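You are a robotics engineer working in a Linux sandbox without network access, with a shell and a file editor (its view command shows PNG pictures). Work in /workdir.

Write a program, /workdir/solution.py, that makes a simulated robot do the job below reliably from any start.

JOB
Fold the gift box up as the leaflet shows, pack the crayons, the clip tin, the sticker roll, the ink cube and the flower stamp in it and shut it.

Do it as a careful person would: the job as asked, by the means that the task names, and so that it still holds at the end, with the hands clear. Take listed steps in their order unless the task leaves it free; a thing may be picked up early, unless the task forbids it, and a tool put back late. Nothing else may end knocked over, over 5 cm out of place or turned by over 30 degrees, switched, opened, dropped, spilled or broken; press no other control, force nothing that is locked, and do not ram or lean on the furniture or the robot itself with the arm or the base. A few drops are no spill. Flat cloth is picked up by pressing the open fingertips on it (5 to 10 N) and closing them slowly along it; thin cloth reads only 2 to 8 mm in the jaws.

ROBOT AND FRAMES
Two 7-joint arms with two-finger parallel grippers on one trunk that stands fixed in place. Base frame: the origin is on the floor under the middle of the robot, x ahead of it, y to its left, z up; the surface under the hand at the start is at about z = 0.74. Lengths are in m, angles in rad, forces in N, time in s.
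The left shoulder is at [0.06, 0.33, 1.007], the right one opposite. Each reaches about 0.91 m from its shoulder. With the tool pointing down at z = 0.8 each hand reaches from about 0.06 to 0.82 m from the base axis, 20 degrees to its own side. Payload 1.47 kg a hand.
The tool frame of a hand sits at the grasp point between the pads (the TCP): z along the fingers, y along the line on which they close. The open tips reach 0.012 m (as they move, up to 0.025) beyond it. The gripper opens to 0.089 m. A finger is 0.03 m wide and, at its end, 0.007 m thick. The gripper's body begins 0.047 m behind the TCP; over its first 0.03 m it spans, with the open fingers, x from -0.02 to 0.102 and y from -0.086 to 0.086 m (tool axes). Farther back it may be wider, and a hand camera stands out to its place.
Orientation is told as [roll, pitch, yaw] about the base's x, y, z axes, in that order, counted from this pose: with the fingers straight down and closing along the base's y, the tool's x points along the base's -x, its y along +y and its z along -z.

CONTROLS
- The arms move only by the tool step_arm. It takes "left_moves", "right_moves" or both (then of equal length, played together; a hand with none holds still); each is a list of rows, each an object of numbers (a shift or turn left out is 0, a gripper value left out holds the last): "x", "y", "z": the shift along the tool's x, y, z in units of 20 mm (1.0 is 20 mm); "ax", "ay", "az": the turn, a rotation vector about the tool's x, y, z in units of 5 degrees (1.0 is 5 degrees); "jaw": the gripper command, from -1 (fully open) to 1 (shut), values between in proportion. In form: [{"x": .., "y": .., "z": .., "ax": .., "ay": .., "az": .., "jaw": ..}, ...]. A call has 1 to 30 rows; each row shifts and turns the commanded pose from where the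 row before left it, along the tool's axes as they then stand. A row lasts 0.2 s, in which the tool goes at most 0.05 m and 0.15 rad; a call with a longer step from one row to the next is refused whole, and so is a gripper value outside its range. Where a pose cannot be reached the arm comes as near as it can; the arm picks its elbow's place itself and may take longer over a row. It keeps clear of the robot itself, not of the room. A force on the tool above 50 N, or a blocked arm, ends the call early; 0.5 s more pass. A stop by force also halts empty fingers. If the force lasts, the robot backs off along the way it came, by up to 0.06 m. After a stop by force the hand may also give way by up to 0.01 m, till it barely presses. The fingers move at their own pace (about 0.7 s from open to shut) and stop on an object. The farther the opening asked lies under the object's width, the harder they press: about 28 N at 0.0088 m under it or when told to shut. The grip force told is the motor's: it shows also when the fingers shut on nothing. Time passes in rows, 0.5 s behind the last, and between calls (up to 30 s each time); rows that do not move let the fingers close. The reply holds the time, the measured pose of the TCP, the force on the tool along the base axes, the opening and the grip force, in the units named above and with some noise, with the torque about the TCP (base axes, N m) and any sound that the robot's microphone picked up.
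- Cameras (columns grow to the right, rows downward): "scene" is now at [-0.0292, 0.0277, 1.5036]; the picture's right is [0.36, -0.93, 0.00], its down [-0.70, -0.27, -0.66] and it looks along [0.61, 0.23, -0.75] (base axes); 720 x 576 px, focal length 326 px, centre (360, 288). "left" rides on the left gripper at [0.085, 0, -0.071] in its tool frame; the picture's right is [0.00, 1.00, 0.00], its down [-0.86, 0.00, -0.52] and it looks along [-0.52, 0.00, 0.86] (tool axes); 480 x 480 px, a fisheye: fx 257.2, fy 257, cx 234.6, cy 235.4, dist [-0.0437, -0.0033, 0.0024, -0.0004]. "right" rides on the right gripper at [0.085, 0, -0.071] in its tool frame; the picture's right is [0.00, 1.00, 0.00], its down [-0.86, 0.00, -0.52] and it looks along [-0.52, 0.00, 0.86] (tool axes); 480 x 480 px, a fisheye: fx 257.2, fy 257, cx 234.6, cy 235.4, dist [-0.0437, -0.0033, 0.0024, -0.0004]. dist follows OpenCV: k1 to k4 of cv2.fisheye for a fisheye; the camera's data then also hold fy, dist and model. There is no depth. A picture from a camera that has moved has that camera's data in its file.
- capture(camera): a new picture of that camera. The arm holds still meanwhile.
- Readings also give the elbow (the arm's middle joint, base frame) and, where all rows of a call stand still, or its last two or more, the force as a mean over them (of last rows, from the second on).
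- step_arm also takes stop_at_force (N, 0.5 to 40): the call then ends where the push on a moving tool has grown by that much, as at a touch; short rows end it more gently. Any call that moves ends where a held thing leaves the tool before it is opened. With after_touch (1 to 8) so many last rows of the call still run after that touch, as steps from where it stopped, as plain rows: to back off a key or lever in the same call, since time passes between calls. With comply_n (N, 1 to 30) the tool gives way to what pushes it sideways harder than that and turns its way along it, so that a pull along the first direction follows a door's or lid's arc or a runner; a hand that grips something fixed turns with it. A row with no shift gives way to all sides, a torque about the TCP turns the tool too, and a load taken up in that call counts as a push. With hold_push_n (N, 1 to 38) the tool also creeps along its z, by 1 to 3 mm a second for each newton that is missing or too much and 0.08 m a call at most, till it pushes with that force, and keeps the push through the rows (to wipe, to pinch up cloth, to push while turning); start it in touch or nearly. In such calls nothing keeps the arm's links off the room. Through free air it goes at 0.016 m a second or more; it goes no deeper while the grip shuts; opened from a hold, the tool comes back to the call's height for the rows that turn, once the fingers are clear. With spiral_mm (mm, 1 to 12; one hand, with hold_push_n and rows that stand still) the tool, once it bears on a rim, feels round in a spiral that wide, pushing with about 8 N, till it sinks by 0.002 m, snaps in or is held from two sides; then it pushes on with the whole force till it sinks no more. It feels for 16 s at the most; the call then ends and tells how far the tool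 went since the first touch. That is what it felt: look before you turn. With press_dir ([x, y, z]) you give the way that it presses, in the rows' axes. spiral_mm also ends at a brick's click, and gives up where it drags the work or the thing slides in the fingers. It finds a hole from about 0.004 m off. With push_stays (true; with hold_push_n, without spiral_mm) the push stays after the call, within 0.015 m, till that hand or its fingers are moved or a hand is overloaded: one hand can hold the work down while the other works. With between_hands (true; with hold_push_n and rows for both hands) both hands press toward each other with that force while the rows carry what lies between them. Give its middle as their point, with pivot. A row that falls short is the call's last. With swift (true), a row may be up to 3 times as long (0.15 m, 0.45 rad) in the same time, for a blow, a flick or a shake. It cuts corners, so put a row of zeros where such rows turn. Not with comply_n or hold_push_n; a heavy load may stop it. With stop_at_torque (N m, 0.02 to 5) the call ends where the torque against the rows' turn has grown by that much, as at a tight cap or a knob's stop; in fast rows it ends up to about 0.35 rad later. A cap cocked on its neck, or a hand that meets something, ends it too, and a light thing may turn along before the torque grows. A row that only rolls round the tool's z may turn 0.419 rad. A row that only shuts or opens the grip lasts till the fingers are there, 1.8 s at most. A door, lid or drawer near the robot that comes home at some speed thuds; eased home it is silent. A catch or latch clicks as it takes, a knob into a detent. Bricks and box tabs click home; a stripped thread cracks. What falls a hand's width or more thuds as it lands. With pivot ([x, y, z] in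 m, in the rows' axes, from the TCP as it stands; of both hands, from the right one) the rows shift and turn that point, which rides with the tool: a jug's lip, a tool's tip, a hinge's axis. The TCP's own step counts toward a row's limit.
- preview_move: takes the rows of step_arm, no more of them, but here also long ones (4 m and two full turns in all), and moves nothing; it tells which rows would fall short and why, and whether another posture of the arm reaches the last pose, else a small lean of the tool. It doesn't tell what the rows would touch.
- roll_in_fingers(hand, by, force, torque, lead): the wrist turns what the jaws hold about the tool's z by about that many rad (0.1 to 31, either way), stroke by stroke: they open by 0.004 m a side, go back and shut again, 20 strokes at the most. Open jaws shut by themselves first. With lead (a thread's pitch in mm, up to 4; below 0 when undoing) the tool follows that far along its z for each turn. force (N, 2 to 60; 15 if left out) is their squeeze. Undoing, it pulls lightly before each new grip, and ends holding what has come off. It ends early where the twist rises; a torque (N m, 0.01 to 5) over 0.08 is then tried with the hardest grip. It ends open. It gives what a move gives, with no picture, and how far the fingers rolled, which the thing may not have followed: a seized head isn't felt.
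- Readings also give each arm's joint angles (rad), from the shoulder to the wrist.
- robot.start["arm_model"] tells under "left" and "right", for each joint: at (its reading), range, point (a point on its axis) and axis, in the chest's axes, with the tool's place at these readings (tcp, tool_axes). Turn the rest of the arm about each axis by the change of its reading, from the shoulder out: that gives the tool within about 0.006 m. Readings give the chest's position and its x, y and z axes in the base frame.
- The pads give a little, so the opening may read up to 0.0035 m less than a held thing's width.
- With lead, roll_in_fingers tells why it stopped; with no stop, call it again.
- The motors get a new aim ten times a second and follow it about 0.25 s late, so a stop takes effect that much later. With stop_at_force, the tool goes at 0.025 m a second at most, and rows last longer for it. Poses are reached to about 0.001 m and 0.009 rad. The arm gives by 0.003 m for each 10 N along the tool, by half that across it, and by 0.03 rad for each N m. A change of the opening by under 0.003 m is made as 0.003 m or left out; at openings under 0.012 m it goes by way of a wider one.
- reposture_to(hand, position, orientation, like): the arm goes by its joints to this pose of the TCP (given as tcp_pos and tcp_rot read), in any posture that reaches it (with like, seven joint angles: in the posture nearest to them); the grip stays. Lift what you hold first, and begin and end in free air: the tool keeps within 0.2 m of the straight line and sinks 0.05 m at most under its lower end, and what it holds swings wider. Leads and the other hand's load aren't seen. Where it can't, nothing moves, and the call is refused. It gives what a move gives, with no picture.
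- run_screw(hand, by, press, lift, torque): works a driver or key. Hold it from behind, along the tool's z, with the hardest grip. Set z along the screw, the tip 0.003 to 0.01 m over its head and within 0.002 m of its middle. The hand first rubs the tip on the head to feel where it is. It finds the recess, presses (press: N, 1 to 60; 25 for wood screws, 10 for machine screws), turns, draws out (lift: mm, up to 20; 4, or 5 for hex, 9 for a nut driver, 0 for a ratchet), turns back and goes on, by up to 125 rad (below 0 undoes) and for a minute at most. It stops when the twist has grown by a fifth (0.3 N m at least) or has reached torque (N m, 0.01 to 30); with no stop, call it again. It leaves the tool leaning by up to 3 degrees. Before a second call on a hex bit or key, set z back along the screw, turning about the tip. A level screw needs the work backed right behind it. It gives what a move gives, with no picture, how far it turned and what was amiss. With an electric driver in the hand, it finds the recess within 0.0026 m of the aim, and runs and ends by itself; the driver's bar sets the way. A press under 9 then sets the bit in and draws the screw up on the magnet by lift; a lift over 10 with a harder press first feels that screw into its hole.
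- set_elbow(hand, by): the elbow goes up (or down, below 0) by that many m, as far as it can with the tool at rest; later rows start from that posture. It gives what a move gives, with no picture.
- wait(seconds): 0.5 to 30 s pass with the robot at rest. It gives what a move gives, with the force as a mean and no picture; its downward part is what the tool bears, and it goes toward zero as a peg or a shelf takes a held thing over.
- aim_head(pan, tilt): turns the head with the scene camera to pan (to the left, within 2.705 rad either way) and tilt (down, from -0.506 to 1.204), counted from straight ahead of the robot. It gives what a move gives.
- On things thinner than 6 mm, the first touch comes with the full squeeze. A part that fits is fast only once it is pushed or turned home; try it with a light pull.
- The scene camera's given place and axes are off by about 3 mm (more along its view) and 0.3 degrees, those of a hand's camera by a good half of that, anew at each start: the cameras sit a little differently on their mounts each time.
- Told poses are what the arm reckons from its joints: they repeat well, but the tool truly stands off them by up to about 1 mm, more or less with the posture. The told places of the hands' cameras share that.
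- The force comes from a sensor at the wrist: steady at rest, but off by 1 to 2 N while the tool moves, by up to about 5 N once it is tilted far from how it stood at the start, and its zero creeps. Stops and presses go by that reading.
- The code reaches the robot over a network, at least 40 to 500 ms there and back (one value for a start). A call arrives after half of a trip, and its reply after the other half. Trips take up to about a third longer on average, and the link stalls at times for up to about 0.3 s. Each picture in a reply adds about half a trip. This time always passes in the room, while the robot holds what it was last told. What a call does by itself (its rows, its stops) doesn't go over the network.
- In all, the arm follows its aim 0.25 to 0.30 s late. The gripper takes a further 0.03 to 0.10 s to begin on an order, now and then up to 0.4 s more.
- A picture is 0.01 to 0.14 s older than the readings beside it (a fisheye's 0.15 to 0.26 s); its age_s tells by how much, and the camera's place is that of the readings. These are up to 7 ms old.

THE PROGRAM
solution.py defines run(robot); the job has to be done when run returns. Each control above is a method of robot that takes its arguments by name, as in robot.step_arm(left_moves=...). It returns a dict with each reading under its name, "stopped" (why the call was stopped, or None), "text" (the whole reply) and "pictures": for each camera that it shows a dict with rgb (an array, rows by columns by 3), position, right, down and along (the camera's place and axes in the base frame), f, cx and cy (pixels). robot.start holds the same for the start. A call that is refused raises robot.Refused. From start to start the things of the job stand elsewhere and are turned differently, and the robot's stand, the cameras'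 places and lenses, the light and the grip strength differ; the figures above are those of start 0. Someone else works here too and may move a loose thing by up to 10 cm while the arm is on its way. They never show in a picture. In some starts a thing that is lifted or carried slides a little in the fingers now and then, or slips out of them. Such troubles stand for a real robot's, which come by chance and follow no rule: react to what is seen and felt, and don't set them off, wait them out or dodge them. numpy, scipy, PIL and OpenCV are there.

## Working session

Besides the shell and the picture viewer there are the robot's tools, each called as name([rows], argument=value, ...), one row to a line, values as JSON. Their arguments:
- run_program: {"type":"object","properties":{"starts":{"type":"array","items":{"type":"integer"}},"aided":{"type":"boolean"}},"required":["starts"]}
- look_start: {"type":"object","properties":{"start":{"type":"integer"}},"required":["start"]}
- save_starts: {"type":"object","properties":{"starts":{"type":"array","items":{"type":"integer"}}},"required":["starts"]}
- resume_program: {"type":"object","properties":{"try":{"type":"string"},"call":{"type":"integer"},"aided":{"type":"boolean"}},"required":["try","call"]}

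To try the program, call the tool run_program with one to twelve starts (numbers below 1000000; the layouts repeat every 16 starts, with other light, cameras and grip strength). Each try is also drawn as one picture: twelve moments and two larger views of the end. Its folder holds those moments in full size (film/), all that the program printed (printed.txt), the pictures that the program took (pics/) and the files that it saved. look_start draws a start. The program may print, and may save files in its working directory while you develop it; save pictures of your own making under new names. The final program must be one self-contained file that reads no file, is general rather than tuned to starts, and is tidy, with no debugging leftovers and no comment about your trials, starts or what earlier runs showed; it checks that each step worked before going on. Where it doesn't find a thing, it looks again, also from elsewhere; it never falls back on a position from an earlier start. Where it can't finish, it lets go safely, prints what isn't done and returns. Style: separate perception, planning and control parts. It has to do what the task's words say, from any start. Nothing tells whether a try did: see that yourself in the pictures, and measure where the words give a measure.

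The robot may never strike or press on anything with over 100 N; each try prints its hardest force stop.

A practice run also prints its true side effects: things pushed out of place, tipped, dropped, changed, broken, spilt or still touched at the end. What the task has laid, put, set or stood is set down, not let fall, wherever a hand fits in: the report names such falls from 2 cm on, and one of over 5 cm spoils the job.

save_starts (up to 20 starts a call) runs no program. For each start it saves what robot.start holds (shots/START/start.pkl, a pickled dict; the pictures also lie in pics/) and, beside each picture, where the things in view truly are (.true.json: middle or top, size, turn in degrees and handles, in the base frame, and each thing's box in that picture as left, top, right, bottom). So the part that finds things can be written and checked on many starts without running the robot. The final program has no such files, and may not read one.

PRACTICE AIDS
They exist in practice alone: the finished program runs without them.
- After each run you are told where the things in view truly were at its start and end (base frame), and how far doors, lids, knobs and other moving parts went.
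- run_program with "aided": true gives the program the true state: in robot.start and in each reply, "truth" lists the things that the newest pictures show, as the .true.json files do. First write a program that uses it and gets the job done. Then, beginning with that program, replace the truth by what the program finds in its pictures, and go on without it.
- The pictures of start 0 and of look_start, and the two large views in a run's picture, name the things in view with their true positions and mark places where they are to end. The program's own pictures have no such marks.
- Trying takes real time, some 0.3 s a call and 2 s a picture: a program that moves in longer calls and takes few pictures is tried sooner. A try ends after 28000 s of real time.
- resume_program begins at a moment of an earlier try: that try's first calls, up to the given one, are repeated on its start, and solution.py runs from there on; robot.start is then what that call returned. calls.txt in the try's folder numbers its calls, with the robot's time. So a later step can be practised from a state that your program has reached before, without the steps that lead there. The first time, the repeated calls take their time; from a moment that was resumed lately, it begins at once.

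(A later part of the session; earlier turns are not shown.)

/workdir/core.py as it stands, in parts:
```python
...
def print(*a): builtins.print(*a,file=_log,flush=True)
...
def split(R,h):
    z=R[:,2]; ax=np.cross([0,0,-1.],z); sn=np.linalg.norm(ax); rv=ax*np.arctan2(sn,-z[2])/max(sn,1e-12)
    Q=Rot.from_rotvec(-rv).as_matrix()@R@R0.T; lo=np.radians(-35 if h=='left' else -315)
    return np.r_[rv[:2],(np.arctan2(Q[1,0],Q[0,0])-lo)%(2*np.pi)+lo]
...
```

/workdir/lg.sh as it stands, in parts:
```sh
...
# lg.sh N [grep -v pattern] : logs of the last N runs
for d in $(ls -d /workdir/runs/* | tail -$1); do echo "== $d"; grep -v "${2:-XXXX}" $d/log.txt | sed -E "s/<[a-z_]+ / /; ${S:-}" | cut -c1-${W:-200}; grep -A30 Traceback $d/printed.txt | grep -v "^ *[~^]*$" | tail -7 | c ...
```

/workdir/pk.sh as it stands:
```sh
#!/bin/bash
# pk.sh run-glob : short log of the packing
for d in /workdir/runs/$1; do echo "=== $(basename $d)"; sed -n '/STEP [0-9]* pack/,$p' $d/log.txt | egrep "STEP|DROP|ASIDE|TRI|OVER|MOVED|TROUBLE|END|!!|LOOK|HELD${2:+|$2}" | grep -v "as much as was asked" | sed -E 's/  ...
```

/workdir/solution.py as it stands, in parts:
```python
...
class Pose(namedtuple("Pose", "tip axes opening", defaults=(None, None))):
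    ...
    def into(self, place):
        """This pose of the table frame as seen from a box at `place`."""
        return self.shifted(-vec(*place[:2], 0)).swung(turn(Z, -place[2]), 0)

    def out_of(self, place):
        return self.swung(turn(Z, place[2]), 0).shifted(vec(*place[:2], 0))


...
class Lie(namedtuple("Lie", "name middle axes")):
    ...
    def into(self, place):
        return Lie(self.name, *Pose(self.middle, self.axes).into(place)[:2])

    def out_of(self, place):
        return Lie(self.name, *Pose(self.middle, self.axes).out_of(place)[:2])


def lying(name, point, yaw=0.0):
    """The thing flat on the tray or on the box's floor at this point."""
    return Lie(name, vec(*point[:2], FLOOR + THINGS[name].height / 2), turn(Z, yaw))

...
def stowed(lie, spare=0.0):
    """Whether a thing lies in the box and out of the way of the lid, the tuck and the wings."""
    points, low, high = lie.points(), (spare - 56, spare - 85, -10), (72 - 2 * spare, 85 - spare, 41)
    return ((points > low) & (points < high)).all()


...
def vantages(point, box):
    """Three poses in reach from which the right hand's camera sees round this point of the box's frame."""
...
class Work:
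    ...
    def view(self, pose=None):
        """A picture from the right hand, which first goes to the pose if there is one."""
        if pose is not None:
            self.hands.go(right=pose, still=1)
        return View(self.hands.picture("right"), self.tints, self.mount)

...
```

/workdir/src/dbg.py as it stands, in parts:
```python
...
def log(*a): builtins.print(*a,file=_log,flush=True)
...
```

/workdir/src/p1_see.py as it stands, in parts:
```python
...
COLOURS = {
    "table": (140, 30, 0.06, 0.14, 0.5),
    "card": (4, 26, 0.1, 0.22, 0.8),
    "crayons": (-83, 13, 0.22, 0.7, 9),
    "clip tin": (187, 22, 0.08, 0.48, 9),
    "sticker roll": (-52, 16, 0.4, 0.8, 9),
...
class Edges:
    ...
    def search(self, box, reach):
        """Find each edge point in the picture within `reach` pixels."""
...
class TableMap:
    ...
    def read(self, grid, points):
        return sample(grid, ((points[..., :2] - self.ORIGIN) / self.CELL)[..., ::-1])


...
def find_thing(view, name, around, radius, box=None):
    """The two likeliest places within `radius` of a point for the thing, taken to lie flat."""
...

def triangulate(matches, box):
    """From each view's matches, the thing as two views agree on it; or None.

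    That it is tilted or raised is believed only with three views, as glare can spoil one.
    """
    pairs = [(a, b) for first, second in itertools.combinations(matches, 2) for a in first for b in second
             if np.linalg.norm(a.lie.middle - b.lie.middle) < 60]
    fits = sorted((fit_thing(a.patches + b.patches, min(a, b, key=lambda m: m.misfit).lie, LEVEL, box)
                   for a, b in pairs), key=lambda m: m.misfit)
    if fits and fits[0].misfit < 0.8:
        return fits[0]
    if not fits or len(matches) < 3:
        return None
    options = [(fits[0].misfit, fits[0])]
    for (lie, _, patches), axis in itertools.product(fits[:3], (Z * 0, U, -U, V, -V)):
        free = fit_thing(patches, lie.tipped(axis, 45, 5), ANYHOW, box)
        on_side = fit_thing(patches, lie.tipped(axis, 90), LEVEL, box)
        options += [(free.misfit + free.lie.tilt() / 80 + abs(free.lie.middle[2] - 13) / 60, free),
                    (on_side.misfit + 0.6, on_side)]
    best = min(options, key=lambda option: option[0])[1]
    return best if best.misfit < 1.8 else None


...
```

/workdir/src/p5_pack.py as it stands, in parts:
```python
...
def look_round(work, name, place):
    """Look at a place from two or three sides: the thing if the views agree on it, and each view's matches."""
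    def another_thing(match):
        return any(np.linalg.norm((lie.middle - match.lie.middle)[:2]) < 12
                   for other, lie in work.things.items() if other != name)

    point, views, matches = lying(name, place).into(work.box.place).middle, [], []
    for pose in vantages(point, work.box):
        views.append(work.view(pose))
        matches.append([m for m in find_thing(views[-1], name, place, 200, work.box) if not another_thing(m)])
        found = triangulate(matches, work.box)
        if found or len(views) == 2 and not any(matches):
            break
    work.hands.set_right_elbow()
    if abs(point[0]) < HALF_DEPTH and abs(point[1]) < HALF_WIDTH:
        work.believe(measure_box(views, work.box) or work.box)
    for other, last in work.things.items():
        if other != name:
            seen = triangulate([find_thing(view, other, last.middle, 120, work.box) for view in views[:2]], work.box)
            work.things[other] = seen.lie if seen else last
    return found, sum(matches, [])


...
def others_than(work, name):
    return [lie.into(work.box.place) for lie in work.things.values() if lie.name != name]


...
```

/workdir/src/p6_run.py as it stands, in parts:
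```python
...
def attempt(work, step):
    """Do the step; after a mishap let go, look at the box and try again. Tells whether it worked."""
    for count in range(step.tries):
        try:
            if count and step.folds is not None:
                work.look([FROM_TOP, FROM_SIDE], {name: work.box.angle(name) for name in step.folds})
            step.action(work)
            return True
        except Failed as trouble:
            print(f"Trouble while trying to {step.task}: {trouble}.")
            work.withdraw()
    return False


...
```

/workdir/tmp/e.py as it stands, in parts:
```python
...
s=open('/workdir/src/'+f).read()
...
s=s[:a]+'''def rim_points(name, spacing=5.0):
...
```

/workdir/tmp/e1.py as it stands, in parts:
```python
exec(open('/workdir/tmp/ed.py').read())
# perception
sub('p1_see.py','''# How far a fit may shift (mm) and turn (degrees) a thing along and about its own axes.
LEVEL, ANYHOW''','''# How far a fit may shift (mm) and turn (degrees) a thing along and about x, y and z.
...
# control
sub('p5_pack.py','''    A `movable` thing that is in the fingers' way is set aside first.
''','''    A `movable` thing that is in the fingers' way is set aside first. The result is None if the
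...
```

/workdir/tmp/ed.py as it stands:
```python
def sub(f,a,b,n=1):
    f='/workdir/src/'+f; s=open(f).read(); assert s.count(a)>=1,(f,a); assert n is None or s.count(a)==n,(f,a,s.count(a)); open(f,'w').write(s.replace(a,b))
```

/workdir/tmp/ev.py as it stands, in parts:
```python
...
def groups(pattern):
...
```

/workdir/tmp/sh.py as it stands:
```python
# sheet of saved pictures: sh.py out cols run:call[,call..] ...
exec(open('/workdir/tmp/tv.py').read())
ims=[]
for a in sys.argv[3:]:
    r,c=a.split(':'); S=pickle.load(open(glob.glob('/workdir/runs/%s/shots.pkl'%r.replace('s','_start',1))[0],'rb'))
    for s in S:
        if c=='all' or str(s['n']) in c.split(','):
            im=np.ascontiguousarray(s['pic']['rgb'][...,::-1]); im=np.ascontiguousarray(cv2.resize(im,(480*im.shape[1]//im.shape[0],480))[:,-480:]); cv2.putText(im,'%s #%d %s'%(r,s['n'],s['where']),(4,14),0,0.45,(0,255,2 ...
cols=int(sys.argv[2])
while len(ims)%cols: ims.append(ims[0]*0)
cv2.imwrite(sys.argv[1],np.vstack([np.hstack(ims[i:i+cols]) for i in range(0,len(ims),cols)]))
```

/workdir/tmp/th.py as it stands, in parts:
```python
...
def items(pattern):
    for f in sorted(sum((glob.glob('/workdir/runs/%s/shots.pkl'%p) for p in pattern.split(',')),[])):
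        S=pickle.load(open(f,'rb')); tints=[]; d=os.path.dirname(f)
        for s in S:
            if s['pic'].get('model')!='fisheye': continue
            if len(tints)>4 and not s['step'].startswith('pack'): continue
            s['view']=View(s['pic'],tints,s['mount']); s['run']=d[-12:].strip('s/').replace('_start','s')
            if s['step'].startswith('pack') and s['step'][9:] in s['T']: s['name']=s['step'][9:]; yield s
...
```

```bash
cd /workdir; sed -n '/STEP 1 /,/STEP 2 /p' runs/085_start130/log.txt | sed -E "s/<[a-z_]+ / /" | cut -c1-190 | head -40; echo; sed -n '/STEP 1 /,/STEP 2 /p' runs/085_start129/log.txt | sed -E "s/<[a-z_]+ / /" | cut -c1-190 | head -18; for r in 125 133; do ./pk.sh "085_start$r" | sed 's/HELD[^;]*;//g' | grep -A6 TROUBLE | cut -c1-170; done
```

```text
== STEP 1 crease the side flaps from call 20 t=51
#21 pin |l -0.4,97.5,52.9 F 0.3,-0.1,0.2 o88.8 |r -0.3,-114.8,69.6 F -0.2,0.5,-0.1 o0.0 |  box -0,-0 y0 t0
#22 press |r -0.2,-116.4,5.7 F -0.1,0.1,0.0 o0.0 |  box -0,-0 y0 t0
#23 press |r -0.3,-116.2,3.4 F -0.5,2.4,17.3 o0.0 |  box -0,-0 y0 t0
#24 crease_right |l -0.1,96.9,4.8 F -0.1,0.0,0.2 o88.8 |r -0.3,-116.2,3.5 F -0.6,2.1,17.7 o0.0 |  box -0,-0 y0 t0
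#25 seek |l -0.2,96.8,3.8 F 0.1,0.2,0.0 o88.8 |r -0.3,-116.2,3.5 F -0.5,2.3,17.4 o0.0 |  box -0,-0 y0 t0
#26 seek |l -0.1,96.9,3.5 F 0.3,0.2,2.0 o88.8 |r -0.3,-116.2,3.5 F -0.5,2.3,17.1 o0.0 |  box -0,-0 y0 t0
#27 crease_right |l 0.1,89.8,3.4 F -0.3,3.0,3.6 o88.8 |r -0.3,-116.3,3.4 F -0.6,2.4,17.4 o0.0 |  box -0,-0 y0 t0
#28 seek |l 0.1,89.7,3.5 F 0.3,5.8,1.4 o88.8 |r -0.3,-116.3,3.4 F -0.5,2.2,17.3 o0.0 |  box -0,-0 y0 t0
#29 crease_right |l 0.6,91.3,66.5 F -0.1,0.0,-0.3 o88.8 |r -0.2,-117.8,3.2 F -1.2,0.3,18.0 o0.0 |  box -1,-1 y0 t1
#30 crease_left |l -0.4,119.7,34.7 F 0.2,-0.5,0.5 o88.8 |r -0.2,-117.8,3.2 F -1.2,0.2,18.0 o0.0 |  box -1,-1 y0 t1
#31 crease_left |l -0.6,38.0,156.4 F 0.3,-0.6,0.5 o0.0 |r -0.1,-117.9,3.2 F -1.1,-0.0,18.1 o0.0 |  box -1,-1 y0 t1
== TROUBLE crease the side flaps Failed('the left hand has not got hold of the left flap')
#32 let_go |r -1.0,-144.0,58.3 F 0.1,0.4,0.0 o32.0 | SR=3 box -2,-6 y1 t0
#33 let_go |l -1.0,76.9,202.1 F 0.8,-0.8,0.2 o32.0 | SR=3 box -2,-6 y1 t0
#34 withdraw<<module> |r 0.1,-150.0,199.9 F 0.1,0.3,-0.3 o88.4 | SR=3 box -2,-6 y1 t0
#35 reposture | SR=3 box -2,-6 y1 t0
#36 withdraw<<module> |l -20.5,229.8,149.6 F 0.2,-0.3,-0.4 o32.0 | SR=3 box -2,-6 y1 t0
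#37 reposture | SR=3 box -2,-6 y1 t0
#38 look<<module> |r 44.9,-51.4,193.9 F -0.2,0.2,-0.1 o88.4 | SR=3 box -2,-6 y1 t0
#40 look<<module> |r 0.4,-150.2,200.1 F -0.2,0.1,-0.1 o88.4 | SR=3 box -2,-6 y1 t0
#42 reposture | SR=3 box -2,-6 y1 t0
  LOOK crease the side flaps views 2 err [0.8 0.2 0.1] sup 0.99 SL 1/1(1.0) SR 3/3(1.0) 0.7s
== STEP 1 crease the side flaps from call 42 t=105
#43 pin |l -0.2,97.0,52.3 F -0.5,-0.1,-0.7 o88.8 |r -0.7,-114.7,70.3 F -0.6,0.4,0.2 o0.0 | SR=3 box -1,-0 y-0 t0
#44 press |r -0.0,-116.2,5.7 F -0.6,-0.0,0.8 o0.0 | SR=2 box -1,-0 y0 t0
#45 press |r 0.0,-116.2,3.3 F -0.9,2.6,18.0 o0.0 |  box -1,-0 y0 t2
#46 crease_right |l -0.2,97.1,5.1 F -0.2,-0.2,0.0 o88.8 |r 0.0,-116.2,3.3 F -1.0,2.6,18.1 o0.0 |  box -1,-0 y0 t2
#47 seek |l -0.3,97.0,3.9 F -0.1,-0.2,-0.2 o88.8 |r 0.0,-116.3,3.3 F -1.0,2.5,18.1 o0.0 |  box -1,-0 y0 t2
#48 seek |l -0.2,97.0,3.5 F -0.2,-0.5,2.2 o88.8 |r 0.0,-116.3,3.3 F -0.9,2.5,18.1 o0.0 |  box -1,-0 y0 t1
#49 crease_right |l 0.3,89.1,3.2 F -1.2,2.7,3.9 o88.8 |r 0.0,-116.3,3.3 F -0.9,2.5,18.0 o0.0 |  box -1,-0 y0 t1
#50 seek |l 0.4,88.8,3.2 F -0.8,5.7,2.1 o88.8 |r 0.0,-116.3,3.3 F -0.9,2.5,18.0 o0.0 |  box -1,-0 y0 t1
#51 crease_right |l 1.4,90.6,65.0 F -0.2,0.0,-0.1 o88.8 |r 0.1,-117.4,3.3 F -1.1,0.5,18.6 o0.0 | SR=5 box -1,-1 y0 t5
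#52 crease_left |l -0.1,119.5,33.8 F 0.5,-1.0,0.5 o88.8 |r 0.1,-117.4,3.3 F -1.3,0.9,18.8 o0.0 | SR=5 box -1,-1 y0 t5
#53 crease_left |l -0.3,38.0,155.3 F -0.3,-3.9,0.3 o3.3 |r 0.2,-118.0,5.5 F -3.0,-1.0,24.0 o0.0 | B=11 SL=2 SR=40 box -1,-32 y0 t48
#54 crease_left |l 0.3,37.8,155.7 F 1.1,-5.4,-5.9 o2.6 |r 0.6,-118.1,5.5 F -2.4,-1.9,24.4 o0.0 | B=10 SR=40 box -0,-32 y-0 t48
#55 lift |r 0.2,-143.3,75.0 F -0.7,0.5,0.3 o0.0 | B=2 SL=5 SR=23 box 1,-35 y-0 t45
#56 crease_left |l 5.0,102.9,20.3 F -0.3,0.4,0.5 o2.6 | SL=93 SR=22 box 4,13 y-0 t1
#57 crease_left |l -0.4,126.1,75.0 F 0.2,-0.4,-0.1 o44.9 | SL=48 SR=22 box -1,3 y0 t0
#58 park_left |l -20.2,230.4,149.7 F 0.0,-0.4,-0.2 o44.9 | SL=48 SR=22 wR=2 box -1,3 y0 t0

== STEP 1 crease the side flaps from call 20 t=55
#21 pin |l -0.7,96.6,53.2 F 0.3,-0.2,0.2 o88.7 |r -0.7,-115.7,70.5 F -0.3,0.6,0.5 o0.0 |  box 0,-0 y-0 t0
#22 press |r -0.7,-116.2,5.1 F -0.2,-0.0,0.3 o0.0 |  box 0,-0 y-0 t0
#23 press |r -0.5,-116.2,3.4 F -2.7,1.8,16.4 o0.0 |  box 0,0 y-0 t0
#24 crease_right |l 0.2,96.7,5.6 F -0.3,-0.1,0.2 o88.7 |r -0.5,-116.2,3.4 F -2.8,1.8,16.3 o0.0 |  box 0,0 y-0 t0
#25 seek |l -0.6,96.5,3.5 F -0.2,-0.2,0.2 o88.7 |r -0.5,-116.3,3.4 F -2.5,1.6,16.6 o0.0 |  box 0,0 y-0 t0
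#26 seek |l -0.5,96.7,3.4 F 0.4,-0.1,2.0 o88.7 |r -0.4,-116.3,3.4 F -2.5,1.5,16.4 o0.0 |  box 0,0 y-0 t0
#27 crease_right |l -0.2,90.1,3.1 F -0.2,2.9,2.9 o88.7 |r -0.4,-116.3,3.4 F -2.5,1.5,16.5 o0.0 |  box 0,0 y-0 t0
#28 seek |l -0.1,90.0,3.0 F -0.5,5.9,2.8 o89.3 |r -0.4,-116.3,3.4 F -2.4,1.4,16.6 o0.0 |  box 0,-0 y-0 t0
#29 crease_right |l 0.7,91.8,66.8 F -0.4,-0.1,0.0 o88.7 |r -0.2,-117.3,3.3 F -2.6,-0.4,17.7 o0.0 | SR=6 box 1,-1 y-0 t6
#30 crease_left |l -0.8,118.4,34.1 F -0.9,-0.6,-0.8 o88.7 |r -0.1,-117.2,3.3 F -2.6,-0.0,17.2 o0.0 | SR=6 box 1,-1 y-0 t6
#31 crease_left |l -0.9,37.0,154.7 F -0.8,-2.9,-0.8 o3.2 |r 0.0,-117.6,5.4 F -2.8,-3.5,21.9 o0.0 | B=11 SL=2 SR=40 box 0,-32 y0 t48
#32 crease_left |l -0.8,36.6,155.1 F 0.7,-2.5,-4.6 o3.2 |r 0.5,-117.2,5.2 F -2.1,-2.9,21.8 o0.0 | B=11 SR=40 box 1,-32 y1 t49
#33 lift |r 0.7,-142.8,74.8 F 0.0,0.0,0.1 o0.0 | B=2 SL=5 SR=22 box 1,-36 y0 t45
#34 crease_left |l -12.0,95.6,20.4 F -0.1,-0.1,0.5 o2.9 | SL=92 SR=20 box -8,5 y2 t2
#35 crease_left |l -0.2,124.5,74.5 F -0.5,-0.4,-0.6 o44.5 | SL=46 SR=20 box 0,1 y1 t0
#36 park_left |l -20.3,229.5,149.6 F -0.3,-0.4,-0.1 o44.5 | SL=46 SR=20 box 0,1 y1 t0
#37 reposture | SL=46 SR=20 box 0,1 y1 t0
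== TROUBLE pack the ink cube Failed('stopped in row 17 (right hand): the held thing left the tool; the commanded pose is now the m
 LOOK pack the ink cube views 2 err [0.3 -1.1 0.2] sup 0.94 0.6s
pack the ink cube 252 t=586
 TRI [[0.3], [0.3]] ink cube [-29.8 -28.8 13. ] mis 0.34 err [0. -0.3 1. ] yaw 0 tilt 0/0 0.0s OVER 1.0; OVER -1.1;   
 TRI [[0.4], [0.4]] ink cube [-28.7 -5.4 13. ] mis 0.41 err [-0. -0.7 1. ] yaw 1 tilt 0/0 0.0s
pack the flower stamp 273 t=625
 TRI [[0.5], [0.5]] flower stamp [172.4 -230.7 13.4] mis 0.62 err [-1. -1.2 -0.6] yaw 1 tilt 0/0 0.0s OVER 0.2; OVER 1.0;   
== TROUBLE pack the sticker roll Failed('stopped in row 17 (right hand): the held thing left the tool; the commanded pose is now t
 LOOK pack the sticker roll views 2 err [1.3 -0. -0.2] sup 0.87 0.6s
pack the sticker roll 234 t=490
 TRI [[0.2], [0.2]] sticker roll [-27.4 -20.2 13. ] mis 0.35 err [2.1 0.3 1. ] yaw 0 tilt 0/0 0.0s OVER 0.9; OVER 0.3;   
 TRI [[0.3], [0.2]] sticker roll [-30.6 50. 13. ] mis 0.31 err [1.2 0.6 1. ] yaw 0 tilt 0/0 0.0s
pack the ink cube 255 t=524
 TRI [[0.4], [0.4]] ink cube [-104.9 -274.9 13. ] mis 0.51 err [1.5 -0.6 -0. ] yaw 0 tilt 0/0 0.0s OVER 0.4; OVER 0.6;   
```

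View /workdir/runs/085_start130/film.png

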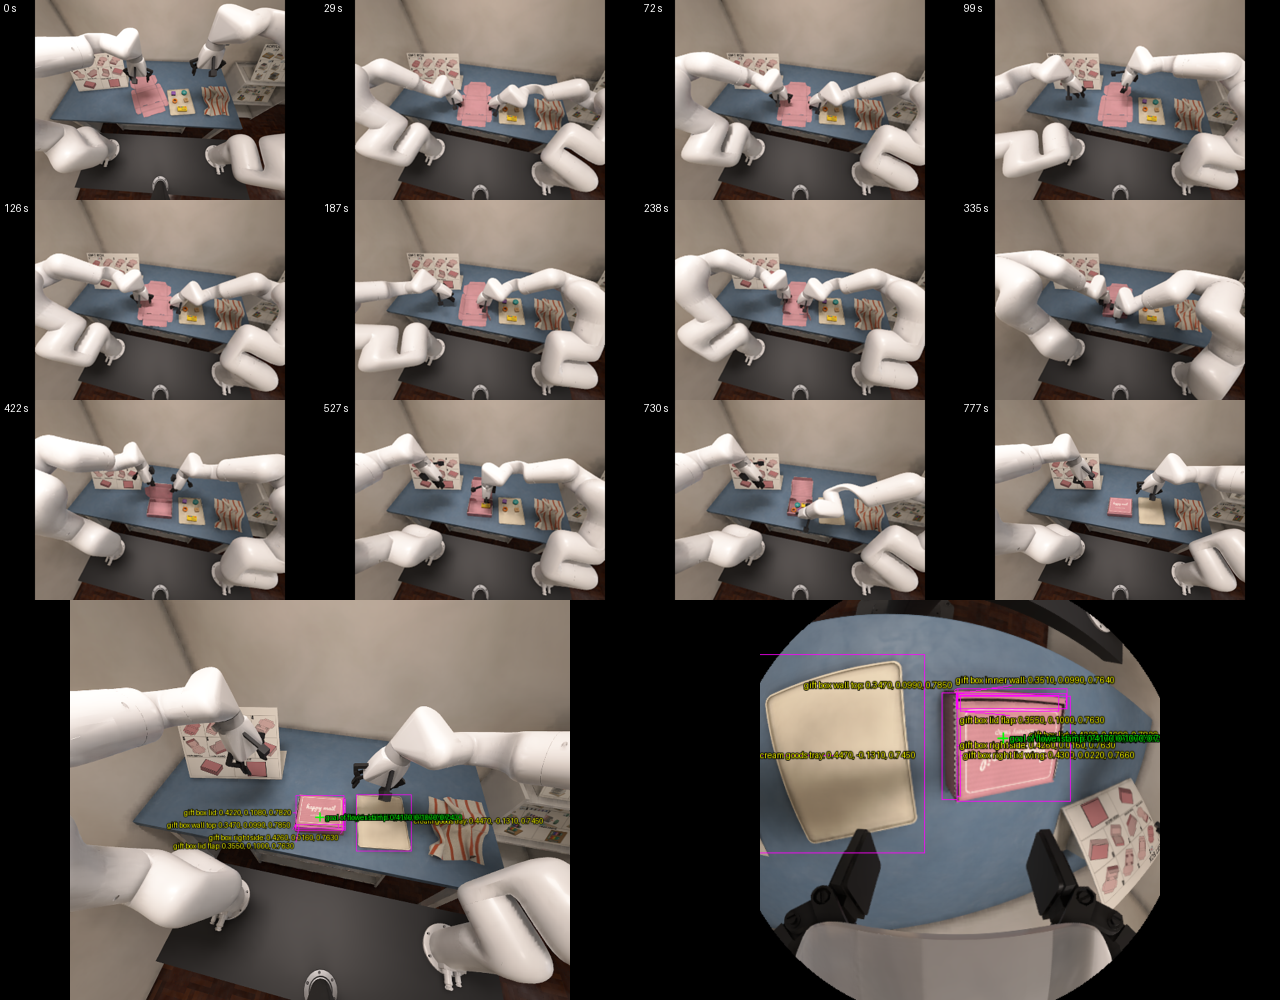

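```bash
cd /workdir; python3 - <<'E'
import glob,re,numpy as np
n=0
for f in sorted(glob.glob('runs/0[5-8]*/log.txt')):
    L=open(f).read().split('\n'); step=''; last=''
    if not any('STEP 0' in l for l in L): continue
    n+=1; prev=None
    for l in L:
        if l.startswith('== STEP'): step=l[8:35]
        if l.startswith('#'): last=l[:40]
        m=re.match(r'  MOVED (.*?) \[(.*?)\] \[(.*?)\]',l)
        if m:
            a,b=(np.array(x.split(),float) for x in m.groups()[1:])
            if np.linalg.norm((a-b)[:2])>15 and b[2]<16 and a[2]<16 and 'set_down' not in last and 'carry' not in last: print(f[5:18],step,m.group(1),(b-a)[[0,1,3]].round(),'after',last)
        m=re.search(r'box (-?\d+),(-?\d+) y(-?\d+) t(\d+)',l)
        if m and l.startswith('#'):
            c=np.array(m.groups(),float)
            if prev is not None and np.linalg.norm((c-prev)[:2])>25 and c[3]<3 and prev[3]<3 and not re.search('move_box|slide|lift|crease_left|park_left|lay_out|survey|aim_head',l[:30]): print(f[5:18],step,'BOX',prev,c,l[:40])
            prev=c
print(n)
E
grep -c "survey" runs/0[6-8]*/log.txt | awk -F: '$2>1{printf "%s:%s ",$1,$2}' | sed 's/runs.//g;s/.log.txt//g'
```

```text
055_start1/lo 1 crease the side flaps fro BOX [25.  4. -8.  0.] [-1.  0.  0.  0.] #21 pin<crease_sides |l -0.0,97.1,53.2 F
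055_start1/lo 5 fold and latch the front  BOX [  6. -53.  10.   0.] [-2.  0. -0.  0.] #101 raise_front<fold_front |r -55.3,-10
055_start1/lo 5 fold and latch the front  BOX [4. 2. 0. 0.] [36. -5.  3.  0.] #109 let_go<withdraw |r -53.7,-11.3,95.4
060_start1/lo 1 crease the side flaps fro BOX [25.  6. -8.  0.] [-1.  0. -0.  0.] #21 pin<crease_sides |l 0.4,96.8,53.3 F 
060_start1/lo 5 fold and latch the front  BOX [  7. -52.  10.   0.] [-2.  0. -0.  0.] #100 raise_front<fold_front |r -55.7,-10
061_start50/l 5 fold and latch the front  BOX [1. 1. 1. 1.] [41. -1.  3.  0.] #104 let_go<withdraw |l 10.7,91.4,74.5 F
061_start55/l 5 fold and latch the front  BOX [-33.  -9.   1.   0.] [0. 1. 0. 0.] #101 raise_front<fold_front |r -46.8,-11
061_start55/l 5 fold and latch the front  BOX [1. 0. 1. 1.] [35.  1.  2.  0.] #106 let_go<withdraw |l 10.4,91.9,75.0 F
064_start71/l 5 fold and latch the front  BOX [-31. -16.   1.   0.] [-1. -1. -0.  0.] #116 raise_front<fold_front |l 10.6,90.2
069_start71/l 5 fold and latch the front  BOX [-33. -15.  -0.   0.] [-0. -1. -0.  0.] #100 raise_front<fold_front |r 22.1,-113
069_start82/l 5 fold and latch the front  BOX [-28. -15.  -1.   0.] [ 0. -2.  1.  0.] #103 raise_front<fold_front |l 11.1,89.2
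069_start89/l 9 pack the sticker roll fro sticker roll [ 29. -18.   3.] after #222 reach_for<pack |r 94.3,-226.4,77.6 
069_start89/l 9 pack the sticker roll fro sticker roll [ 19. -13.   1.] after #224 reach_for<pack |r 94.3,-226.4,41.2 
073_start103/ 5 fold and latch the front  BOX [-29.  -3.   2.   0.] [0. 2. 0. 0.] #100 raise_front<fold_front |l 9.8,93.7,
073_start103/ 7 pack the crayons from cal crayons [-13.  39.   0.] after #171 reach_for<pack |r 131.8,-322.0,74.7
073_start104/ 7 pack the crayons from cal crayons [-30. -52.   1.] after #171 reposture<set_right_elbow |  -0,0 y
073_start97/l 5 fold and latch the front  BOX [ -4. -29.   7.   0.] [-2. -1. -0.  0.] #101 raise_front<fold_front |l 10.3,91.4
077_start109/ 5 fold and latch the front  BOX [-44.  -3. -11.   0.] [ 0.  0. -0.  0.] #99 raise_front<fold_front |r 30.3,-114.
077_start113/ 5 fold and latch the front  BOX [ 16. -40.   8.   0.] [-1.  0. -1.  0.] #100 raise_front<fold_front |r 13.7,-109
077_start114/ 5 fold and latch the front  BOX [-26.  -7.  -2.   0.] [0. 0. 0. 0.] #100 raise_front<fold_front |r 21.6,-114
077_start119/ 5 fold and latch the front  BOX [-31. -11.  -0.   0.] [-1. -0.  0.  0.] #100 raise_front<fold_front |l 11.2,91.0
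085_start129/ 5 fold and latch the front  BOX [ 16. -45.   9.   0.] [ 0.  0. -0.  0.] #100 raise_front<fold_front |r 13.4,-109
085_start130/ 5 fold and latch the front  BOX [-25.  -2.  -2.   0.] [0. 0. 0. 0.] #123 raise_front<fold_front |r 22.0,-115
085_start132/ 9 pack the sticker roll fro sticker roll [43. 16.  4.] after #214 reach_for<transfer |r 145.7,-346.9,
085_start132/ 9 pack the sticker roll fro sticker roll [18.  6. -1.] after #216 reach_for<transfer |r 145.3,-347.0,
085_start133/ 5 fold and latch the front  BOX [ 17. -19.  15.   0.] [-1. -1.  0.  0.] #100 raise_front<fold_front |r 14.4,-111
73
060_start1:3 060_start11:3 060_start13:3 060_start8:3 060_start9:3 061_start15:3 061_start48:3 061_start50:3 061_start51:3 061_start54:3 061_start55:3 064_start66:3 064_start71:6 064_start72:3 064_start74:3 064_start76:3 064_start78:3 069_start71:3 069_start82:3 069_start83:6 069_start89:3 069_start94:3 069_start95:3 073_start100:3 073_start101:3 073_start102:3 073_start103:3 073_start104:3 073_start106:3 073_start107:3 073_start108:3 073_start96:3 073_start97:3 077_start109:3 077_start110:3 077_start111:4 077_start112:3 077_start113:3 077_start114:3 077_start115:6 077_start116:3 077_start117:3 077_start118:3 077_start119:3 077_start121:3 085_start122:3 085_start123:3 085_start124:3 085_start125:3 085_start126:3 085_start127:3 085_start128:3 085_start129:3 085_start130:3 085_start131:6 085_start132:3 085_start133:3 
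```

```bash
cd /workdir; for r in 085_start131 077_start115; do sed -n '/STEP 0 /,/STEP 1 /p' runs/$r/log.txt | sed -E "s/<[a-z_]+ / /" | cut -c1-170 | head -32; done; python3 tmp/sh.py /tmp/c.png 3 085s131:all >/dev/null 2>&1; python3 - <<'E'
import pickle
S=pickle.load(open('/workdir/runs/085_start131/shots.pkl','rb')); print([(s['n'],s['where']) for s in S[:6]])
E
```

```text
== STEP 0 lay the box out from call 0 t=0
#1 survey |l 389.8,399.6,379.7 F 0.1,0.4,-0.6 o88.8 |r 390.0,-280.4,380.6 F -0.1,-0.2,-0.2 o88.8 |  box 494,227 y4 t0
#2 reposture |  box 494,227 y4 t0
#3 reposture |  box 494,227 y4 t0
#4 survey |  box 494,227 y4 t0
#6 lay_out |l -0.2,114.1,75.6 F 0.4,0.2,-0.4 o0.0 |r -0.1,-114.3,74.1 F -1.3,0.9,-0.1 o0.0 |  box -2,-8 y0 t0
#8 press |l -0.2,113.8,6.8 F 0.4,0.4,-0.3 o0.0 |r 0.3,-114.3,5.9 F -1.5,1.0,-0.2 o0.0 |  box -2,-8 y0 t0
#9 press |l -0.1,113.9,4.2 F 1.2,-1.0,6.9 o0.0 |r 0.5,-114.2,4.0 F -0.2,4.3,10.3 o0.0 |  box -2,-8 y0 t0
#10 slide |l -80.6,134.6,4.8 F -0.7,0.5,2.6 o0.0 |r -112.7,-96.7,4.4 F -2.6,-0.8,3.5 o0.0 |  box -86,16 y-5 t0
    !! stopped in row 12 (right hand): the force on the tool changed by as much as was asked; the commanded pose now lies on the row's line, as far along as the tool got
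#11 lift |l -80.0,134.8,74.4 F 0.4,0.9,-0.3 o0.0 |r -113.6,-96.5,73.0 F -1.2,0.9,-0.4 o0.0 |  box -86,16 y-5 t0
#12 survey |l 390.5,399.9,379.8 F 0.0,0.3,-0.6 o88.8 |r 390.1,-281.2,378.0 F 0.2,0.3,0.0 o88.8 |  box 409,246 y-1 t0
#13 reposture |  box 409,246 y-1 t0
#14 reposture |  box 409,246 y-1 t0
#15 survey |  box 409,246 y-1 t0
#17 lay_out |l -0.5,114.0,75.6 F 0.4,0.5,-0.8 o0.0 |r -1.2,-113.8,74.1 F -1.4,1.1,-0.1 o0.0 |  box -2,-8 y-0 t0
#19 park_left |l -20.0,230.1,150.0 F 0.5,1.2,0.0 o0.0 |  box -2,-8 y-0 t0
#20 reposture |  box -2,-8 y-0 t0
#21 look |r 39.4,-89.6,219.8 F -0.8,0.6,0.0 o88.8 |  box -2,-8 y-0 t0
#23 look |r 44.5,-52.0,195.4 F -0.9,0.6,-0.4 o88.8 |  box -2,-8 y-0 t0
#25 look |r -1.0,-150.3,200.3 F -0.8,1.2,-0.1 o88.8 |  box -2,-8 y-0 t0
#27 reposture |  box -2,-8 y-0 t0
  LOOK lay the box out views 3 err [ 0.1  0.4 -0. ] sup 0.99 1.3s mount [ 1.5  0.3  4.7 -0.2  0.3  0.2]
== STEP 1 crease the side flaps from call 27 t=59
== STEP 0 lay the box out from call 0 t=0
#1 survey |l 389.9,399.9,380.2 F 0.6,-0.1,-0.2 o88.7 |r 390.0,-280.4,380.5 F 0.1,0.0,0.1 o88.7 |  box 494,227 y4 t0
#2 reposture |  box 494,227 y4 t0
#3 reposture |  box 494,227 y4 t0
#4 survey |  box 494,227 y4 t0
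#6 lay_out |l -0.4,113.8,74.9 F 0.3,-0.2,0.0 o0.0 |r -0.3,-113.9,74.1 F -0.1,0.1,-0.2 o0.0 |  box -2,-6 y0 t0
#8 press |l 0.1,113.6,6.4 F -0.0,-0.1,0.0 o0.0 |r -0.2,-114.1,5.7 F -0.1,0.1,-0.1 o0.0 |  box -2,-6 y0 t0
#9 press |l -0.4,114.2,4.1 F 1.5,-1.3,7.1 o0.0 |r 0.0,-114.0,3.6 F -0.7,2.6,11.1 o0.0 |  box -2,-6 y0 t0
#10 slide |l -75.4,133.8,4.3 F -0.8,-0.1,2.9 o0.0 |r -105.9,-96.0,4.4 F -0.2,-1.8,3.2 o0.0 |  box -79,16 y-5 t0
    !! stopped in row 12 (right hand): the force on the tool changed by as much as was asked; the commanded pose now lies on the row's line, as far along as the tool got
#11 lift |l -75.0,134.3,73.8 F 0.1,-0.0,-0.1 o0.0 |r -106.5,-95.9,73.2 F 0.2,-0.1,-0.1 o0.0 |  box -79,16 y-5 t0
#12 survey |l 390.4,400.1,378.9 F 0.4,-0.3,-0.1 o88.7 |r 389.6,-280.0,378.0 F -0.1,0.1,-0.1 o88.7 |  box 416,244 y-1 t0
#13 reposture |  box 416,244 y-1 t0
#14 reposture |  box 416,244 y-1 t0
#15 survey |  box 416,244 y-1 t0
#17 lay_out |l -0.2,114.2,75.6 F 0.1,0.1,-0.2 o0.0 |r -0.6,-114.4,73.9 F 0.0,0.0,0.1 o0.0 |  box -2,-6 y-0 t0
#19 park_left |l -19.8,230.7,150.5 F 0.2,0.0,0.2 o0.0 |  box -2,-6 y-0 t0
#20 reposture |  box -2,-6 y-0 t0
#21 look |r 40.0,-89.8,220.3 F -0.1,0.1,-0.1 o88.7 |  box -2,-6 y-0 t0
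#23 look |r 45.1,-52.2,194.2 F -0.1,-0.1,0.0 o88.7 |  box -2,-6 y-0 t0
#25 look |r 0.1,-150.0,199.7 F -0.1,0.1,0.1 o88.7 |  box -2,-6 y-0 t0
#27 reposture |  box -2,-6 y-0 t0
  LOOK lay the box out views 3 err [ 0.7 -0.4 -0.3] sup 1.00 1.4s mount [ 0.9  1.3  0.3 -0.3 -0.   0.2]
== STEP 1 crease the side flaps from call 27 t=54
[(5, 'survey<lay_out'), (7, 'lay_out<f'), (16, 'survey<lay_out'), (18, 'lay_out<f'), (22, 'look<lay_out'), (24, 'look<lay_out')]
```

```bash
cd /workdir; python3 - <<'E'
import glob,re
for f in sorted(glob.glob('runs/0[78]*/log.txt')):
    t=open(f).read()
    if 'STEP 5' not in t or 'STEP 6' not in t: continue
    s=t[t.index('STEP 5'):t.index('STEP 6')]; L=s.split('\n')
    sq=[re.findall(r'\|r [^|]* o([\d.]+)',l)[0] for l in L if re.match(r'#\d+ squeeze_front',l)]
    presses=sum(1 for l in L if re.match(r'#\d+ press<latch',l))//2
    s6=t[t.index('STEP 6'):]; m=re.search(r'LOOK.*',s6)
    grips=[re.findall(r'o([\d.]+) ',l) for l in s6.split('\n') if re.match(r'#\d+ fold_wing',l)]
    print(f[5:17],'strokes',len(sq),sq[0],sq[-1],'press',presses,'|',re.sub(r'\(.*?\)','',m.group(0).split('sup')[1])[5:-5] if m else '')
E
```

```text
071_start82/ strokes 1 9.2 9.2 press 1 | 
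072_start82/ strokes 1 9.2 9.2 press 1 | 
073_start100 strokes 1 9.6 9.6 press 1 |  B 42/41 Tk 61/52 wL 96/91 wR 93/91
073_start101 strokes 1 9.5 9.5 press 1 |  B 41/41 Tk 55/52 wL 93/91 wR 91/91
073_start102 strokes 1 9.2 9.2 press 1 |  B 43/40 Tk 55/52 wL 93/90 wR 89/90
073_start103 strokes 1 9.7 9.7 press 1 |  B 43/39 Tk 56/53 wL 96/93 wR 92/92
073_start104 strokes 1 9.6 9.6 press 1 |  B 42/41 Tk 55/53 wL 95/92 wR 92/92
073_start106 strokes 1 9.2 9.2 press 1 |  B 42/41 Tk 54/52 wL 94/93 wR 92/91
073_start107 strokes 1 9.2 9.2 press 1 |  B 42/41 Tk 55/53 wL 96/94 wR 91/92
073_start108 strokes 1 9.2 9.2 press 1 |  B 43/39 Tk 55/53 wL 95/92 wR 91/91
073_start96/ strokes 1 9.7 9.7 press 1 |  B 41/41 Tk 52/53 wL 96/94 wR 91/91
073_start97/ strokes 3 12.8 9.3 press 1 |  B 43/40 Tk 57/52 wL 96/93 wR 93/93
077_start109 strokes 1 9.6 9.6 press 1 |  B 43/41 Tk 56/54 wL 93/91 wR 91/91
077_start111 strokes 1 9.7 9.7 press 1 |  B 43/40 Tk 55/52 wL 94/91 wR 91/92
077_start112 strokes 1 9.6 9.6 press 1 |  B 40/40 Tk 56/52 wL 94/92 wR 93/93
077_start113 strokes 1 9.2 9.2 press 1 |  B 42/42 Tk 55/52 wL 93/91 wR 90/90
077_start114 strokes 1 9.6 9.6 press 1 |  B 42/40 Tk 56/53 wL 96/93 wR 92/91
077_start115 strokes 1 9.5 9.5 press 1 |  B 41/40 Tk 53/52 wL 90/91 wR 92/93
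077_start116 strokes 1 9.3 9.3 press 1 |  B 40/40 Tk 54/53 wL 95/93 wR 90/91
077_start117 strokes 1 9.7 9.7 press 1 |  B 42/40 Tk 57/55 wL 97/94 wR 92/92
077_start118 strokes 1 9.2 9.2 press 1 |  B 41/41 Tk 57/54 wL 95/92 wR 93/93
077_start119 strokes 1 9.2 9.2 press 1 |  B 41/40 Tk 55/53 wL 94/91 wR 90/91
077_start121 strokes 1 9.3 9.3 press 1 |  B 43/41 Tk 54/52 wL 94/91 wR 90/91
078_start110 strokes 7 19.6 9.5 press 1 | 
085_start122 strokes 1 9.6 9.6 press 1 |  B 43/42 Tk 57/53 wL 94/92 wR 93/93
085_start123 strokes 1 9.5 9.5 press 1 |  B 41/40 Tk 57/53 wL 93/91 wR 91/91
085_start124 strokes 1 9.2 9.2 press 1 |  B 42/41 Tk 57/54 wL 92/91 wR 91/92
085_start125 strokes 1 9.7 9.7 press 1 |  B 42/41 Tk 56/53 wL 95/92 wR 95/94
085_start126 strokes 1 9.7 9.7 press 1 |  B 43/40 Tk 59/55 wL 95/92 wR 92/92
085_start127 strokes 1 9.1 9.1 press 1 |  B 41/40 Tk 55/53 wL 93/91 wR 92/93
085_start128 strokes 1 9.7 9.7 press 1 |  B 42/42 Tk 55/53 wL 94/92 wR 92/92
085_start129 strokes 1 9.2 9.2 press 1 |  B 41/41 Tk 57/55 wL 96/94 wR 93/93
085_start130 strokes 1 9.2 9.2 press 1 |  B 41/40 Tk 56/54 wL 94/92 wR 92/93
085_start131 strokes 1 9.6 9.6 press 1 |  B 42/42 Tk 54/53 wL 93/92 wR 93/92
085_start132 strokes 1 9.7 9.7 press 1 |  B 42/41 Tk 56/53 wL 95/92 wR 94/94
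085_start133 strokes 3 15.3 9.6 press 1 |  B 40/40 Tk 55/52 wL 96/93 wR 89/91
```

```bash
cd /workdir; cat > /tmp/e.py <<'E'
exec(open('/workdir/tmp/ed.py').read())
sub('p5_pack.py','''    def another_thing(match):
        return any(np.linalg.norm((lie.middle - match.lie.middle)[:2]) < 12
                   for other, lie in work.things.items() if other != name)

    point, views, matches = lying(name, place).into(work.box.place).middle, [], []
    for pose in vantages(point, work.box):
        views.append(work.view(pose))
        matches.append([m for m in find_thing(views[-1], name, place, 200, work.box) if not another_thing(m)])
''','''    point, views, matches = lying(name, place).into(work.box.place).middle, [], []
    packed = [other.out_of(work.box.place) for other in others_than(work, name) if stowed(other)]
    for pose in vantages(point, work.box):
        views.append(work.view(pose))
        matches.append([m for m in find_thing(views[-1], name, place, 200, work.box) if not mistaken(m.lie, packed)])
''')
sub('p1_see.py','''def triangulate(matches, box):''','''def mistaken(lie, known):
    """Whether one of the known things, of much the same hue, lies in this very place."""
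    return any(abs(COLOURS[other.name][0] - COLOURS[lie.name][0]) < 10
               and np.linalg.norm((other.middle - lie.middle)[:2]) < 12 for other in known)


def triangulate(matches, box):''')
sub('p6_run.py','''        except Failed as trouble:
''','''        except (Failed, ValueError) as trouble:  # a ValueError comes of a fit that has nothing to go on
''')
E
python3 /tmp/e.py; ./build.sh final; awk 'length>120' solution.py; wc solution.py; python3 - <<'E'
import ast,re,builtins
src=open('/workdir/solution.py').read(); tree=ast.parse(src)
defs=[]
for n in ast.walk(tree):
    if isinstance(n,(ast.FunctionDef,ast.ClassDef)): defs.append(n.name)
for n in tree.body:
    if isinstance(n,ast.Assign):
        for t in n.targets: defs+= [x.id for x in ast.walk(t) if isinstance(x,ast.Name)]
    if isinstance(n,(ast.Import,ast.ImportFrom)): defs+=[a.asname or a.name for a in n.names]
print('unused:',[d for d in set(defs) if len(re.findall(r'\b%s\b'%d,src))<2])
# undefined globals
import symtable
top=symtable.symtable(src,'s','exec'); G={s.get_name() for s in top.get_symbols() if s.is_assigned() or s.is_imported() or s.is_namespace()}|set(dir(builtins))
def walk(t):
    for s in t.get_symbols():
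        if s.is_global() and s.get_name() not in G: print('undefined',s.get_name(),t.get_name())
        if t.get_type()=='function' and s.is_local() and not s.is_referenced() and s.get_name() not in('_','self','.0') and not any(s.get_name() in [x.get_name() for x in c.get_symbols() if x.is_free()] for c in t.get_children()): print('unused local',s.get_name(),t.get_name())
    for c in t.get_children(): walk(c)
walk(top)
E
grep -n "#" solution.py | grep -v "====" | cut -c1-150; grep -n "open(\|truth\|pickle" solution.py
```

```text
 1872 11087 89566 solution.py
unused: []
unused local frames points
unused local at contrast
unused local owners fit_box
unused local trial residuals
unused local colour colour_patches
unused local box fit_thing
unused local box find_thing
unused local due overhang
unused local yaw vantages
unused local tip give
unused local back _complete
unused local ease go
unused local count go
unused local k go
unused local wanted _play
unused local force press
unused local by lift
unused local least unfolded
unused local give fold_side
unused local release crimp_ear
unused local pushing raise_front
unused local astride roll_over
unused local packed look_round
unused local name others_than
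unused local movable reach_for
unused local tipping shut
21:# Geometry
101:# A panel's corners are those of the flat blank; the edge from the last to the first is its hinge.
222:# The things in packing order. `coloured` is how far the colour mostly reaches down from the top, and
223:# `symmetry` the turn after which a thing is the same to grip.
274:# Perception
277:# Colours as hue (middle, half range) and strength (from, full, up to) in log-chromaticity,
278:# after the picture is balanced so that the table top has the chromaticity TABLE_CHROMA.
291:# The colour that a thing shows once it has tumbled over, and the width in pixels of the rim round it.
294:# In a hand camera's picture, from its centre in focal lengths: the gripper's body and the lens's rim.
572:# How far a fit may shift (mm) and turn (degrees) a thing along and about x, y and z.
575:# A patch of a thing's colour is told by how far it extends in the picture along each of RAYS.
676:# Planning
696:# In the box's frame: what must lie on the table, and the room that the left hand takes beside the box.
702:# For each stage of the job, the room that it takes and the poses that are hardest to reach.
781:# Where each thing goes in the box: u, v and yaw.
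910:# Control: the hands
1100:# Control: the steps of the job
1172:# ---- Laying the blank where both hands can work on it ----
1236:# ---- Side walls and ears ----
1420:# ---- Front wall ----
1525:# ---- Back wall, wings and tuck ----
1628:# ---- Packing ----
1776:# ---- Shutting ----
1833:# Run
1836:# Each step with the folds to measure anew before it is tried again, and the number of tries.
1860:        except (Failed, ValueError) as trouble:  # a ValueError comes of a fit that has nothing to go on
```

```bash
cd /workdir; cp solution.py tmp/final_v1.py; md5sum solution.py
```

```text
2661bf583e648b05380576816542e2aa  solution.py
```

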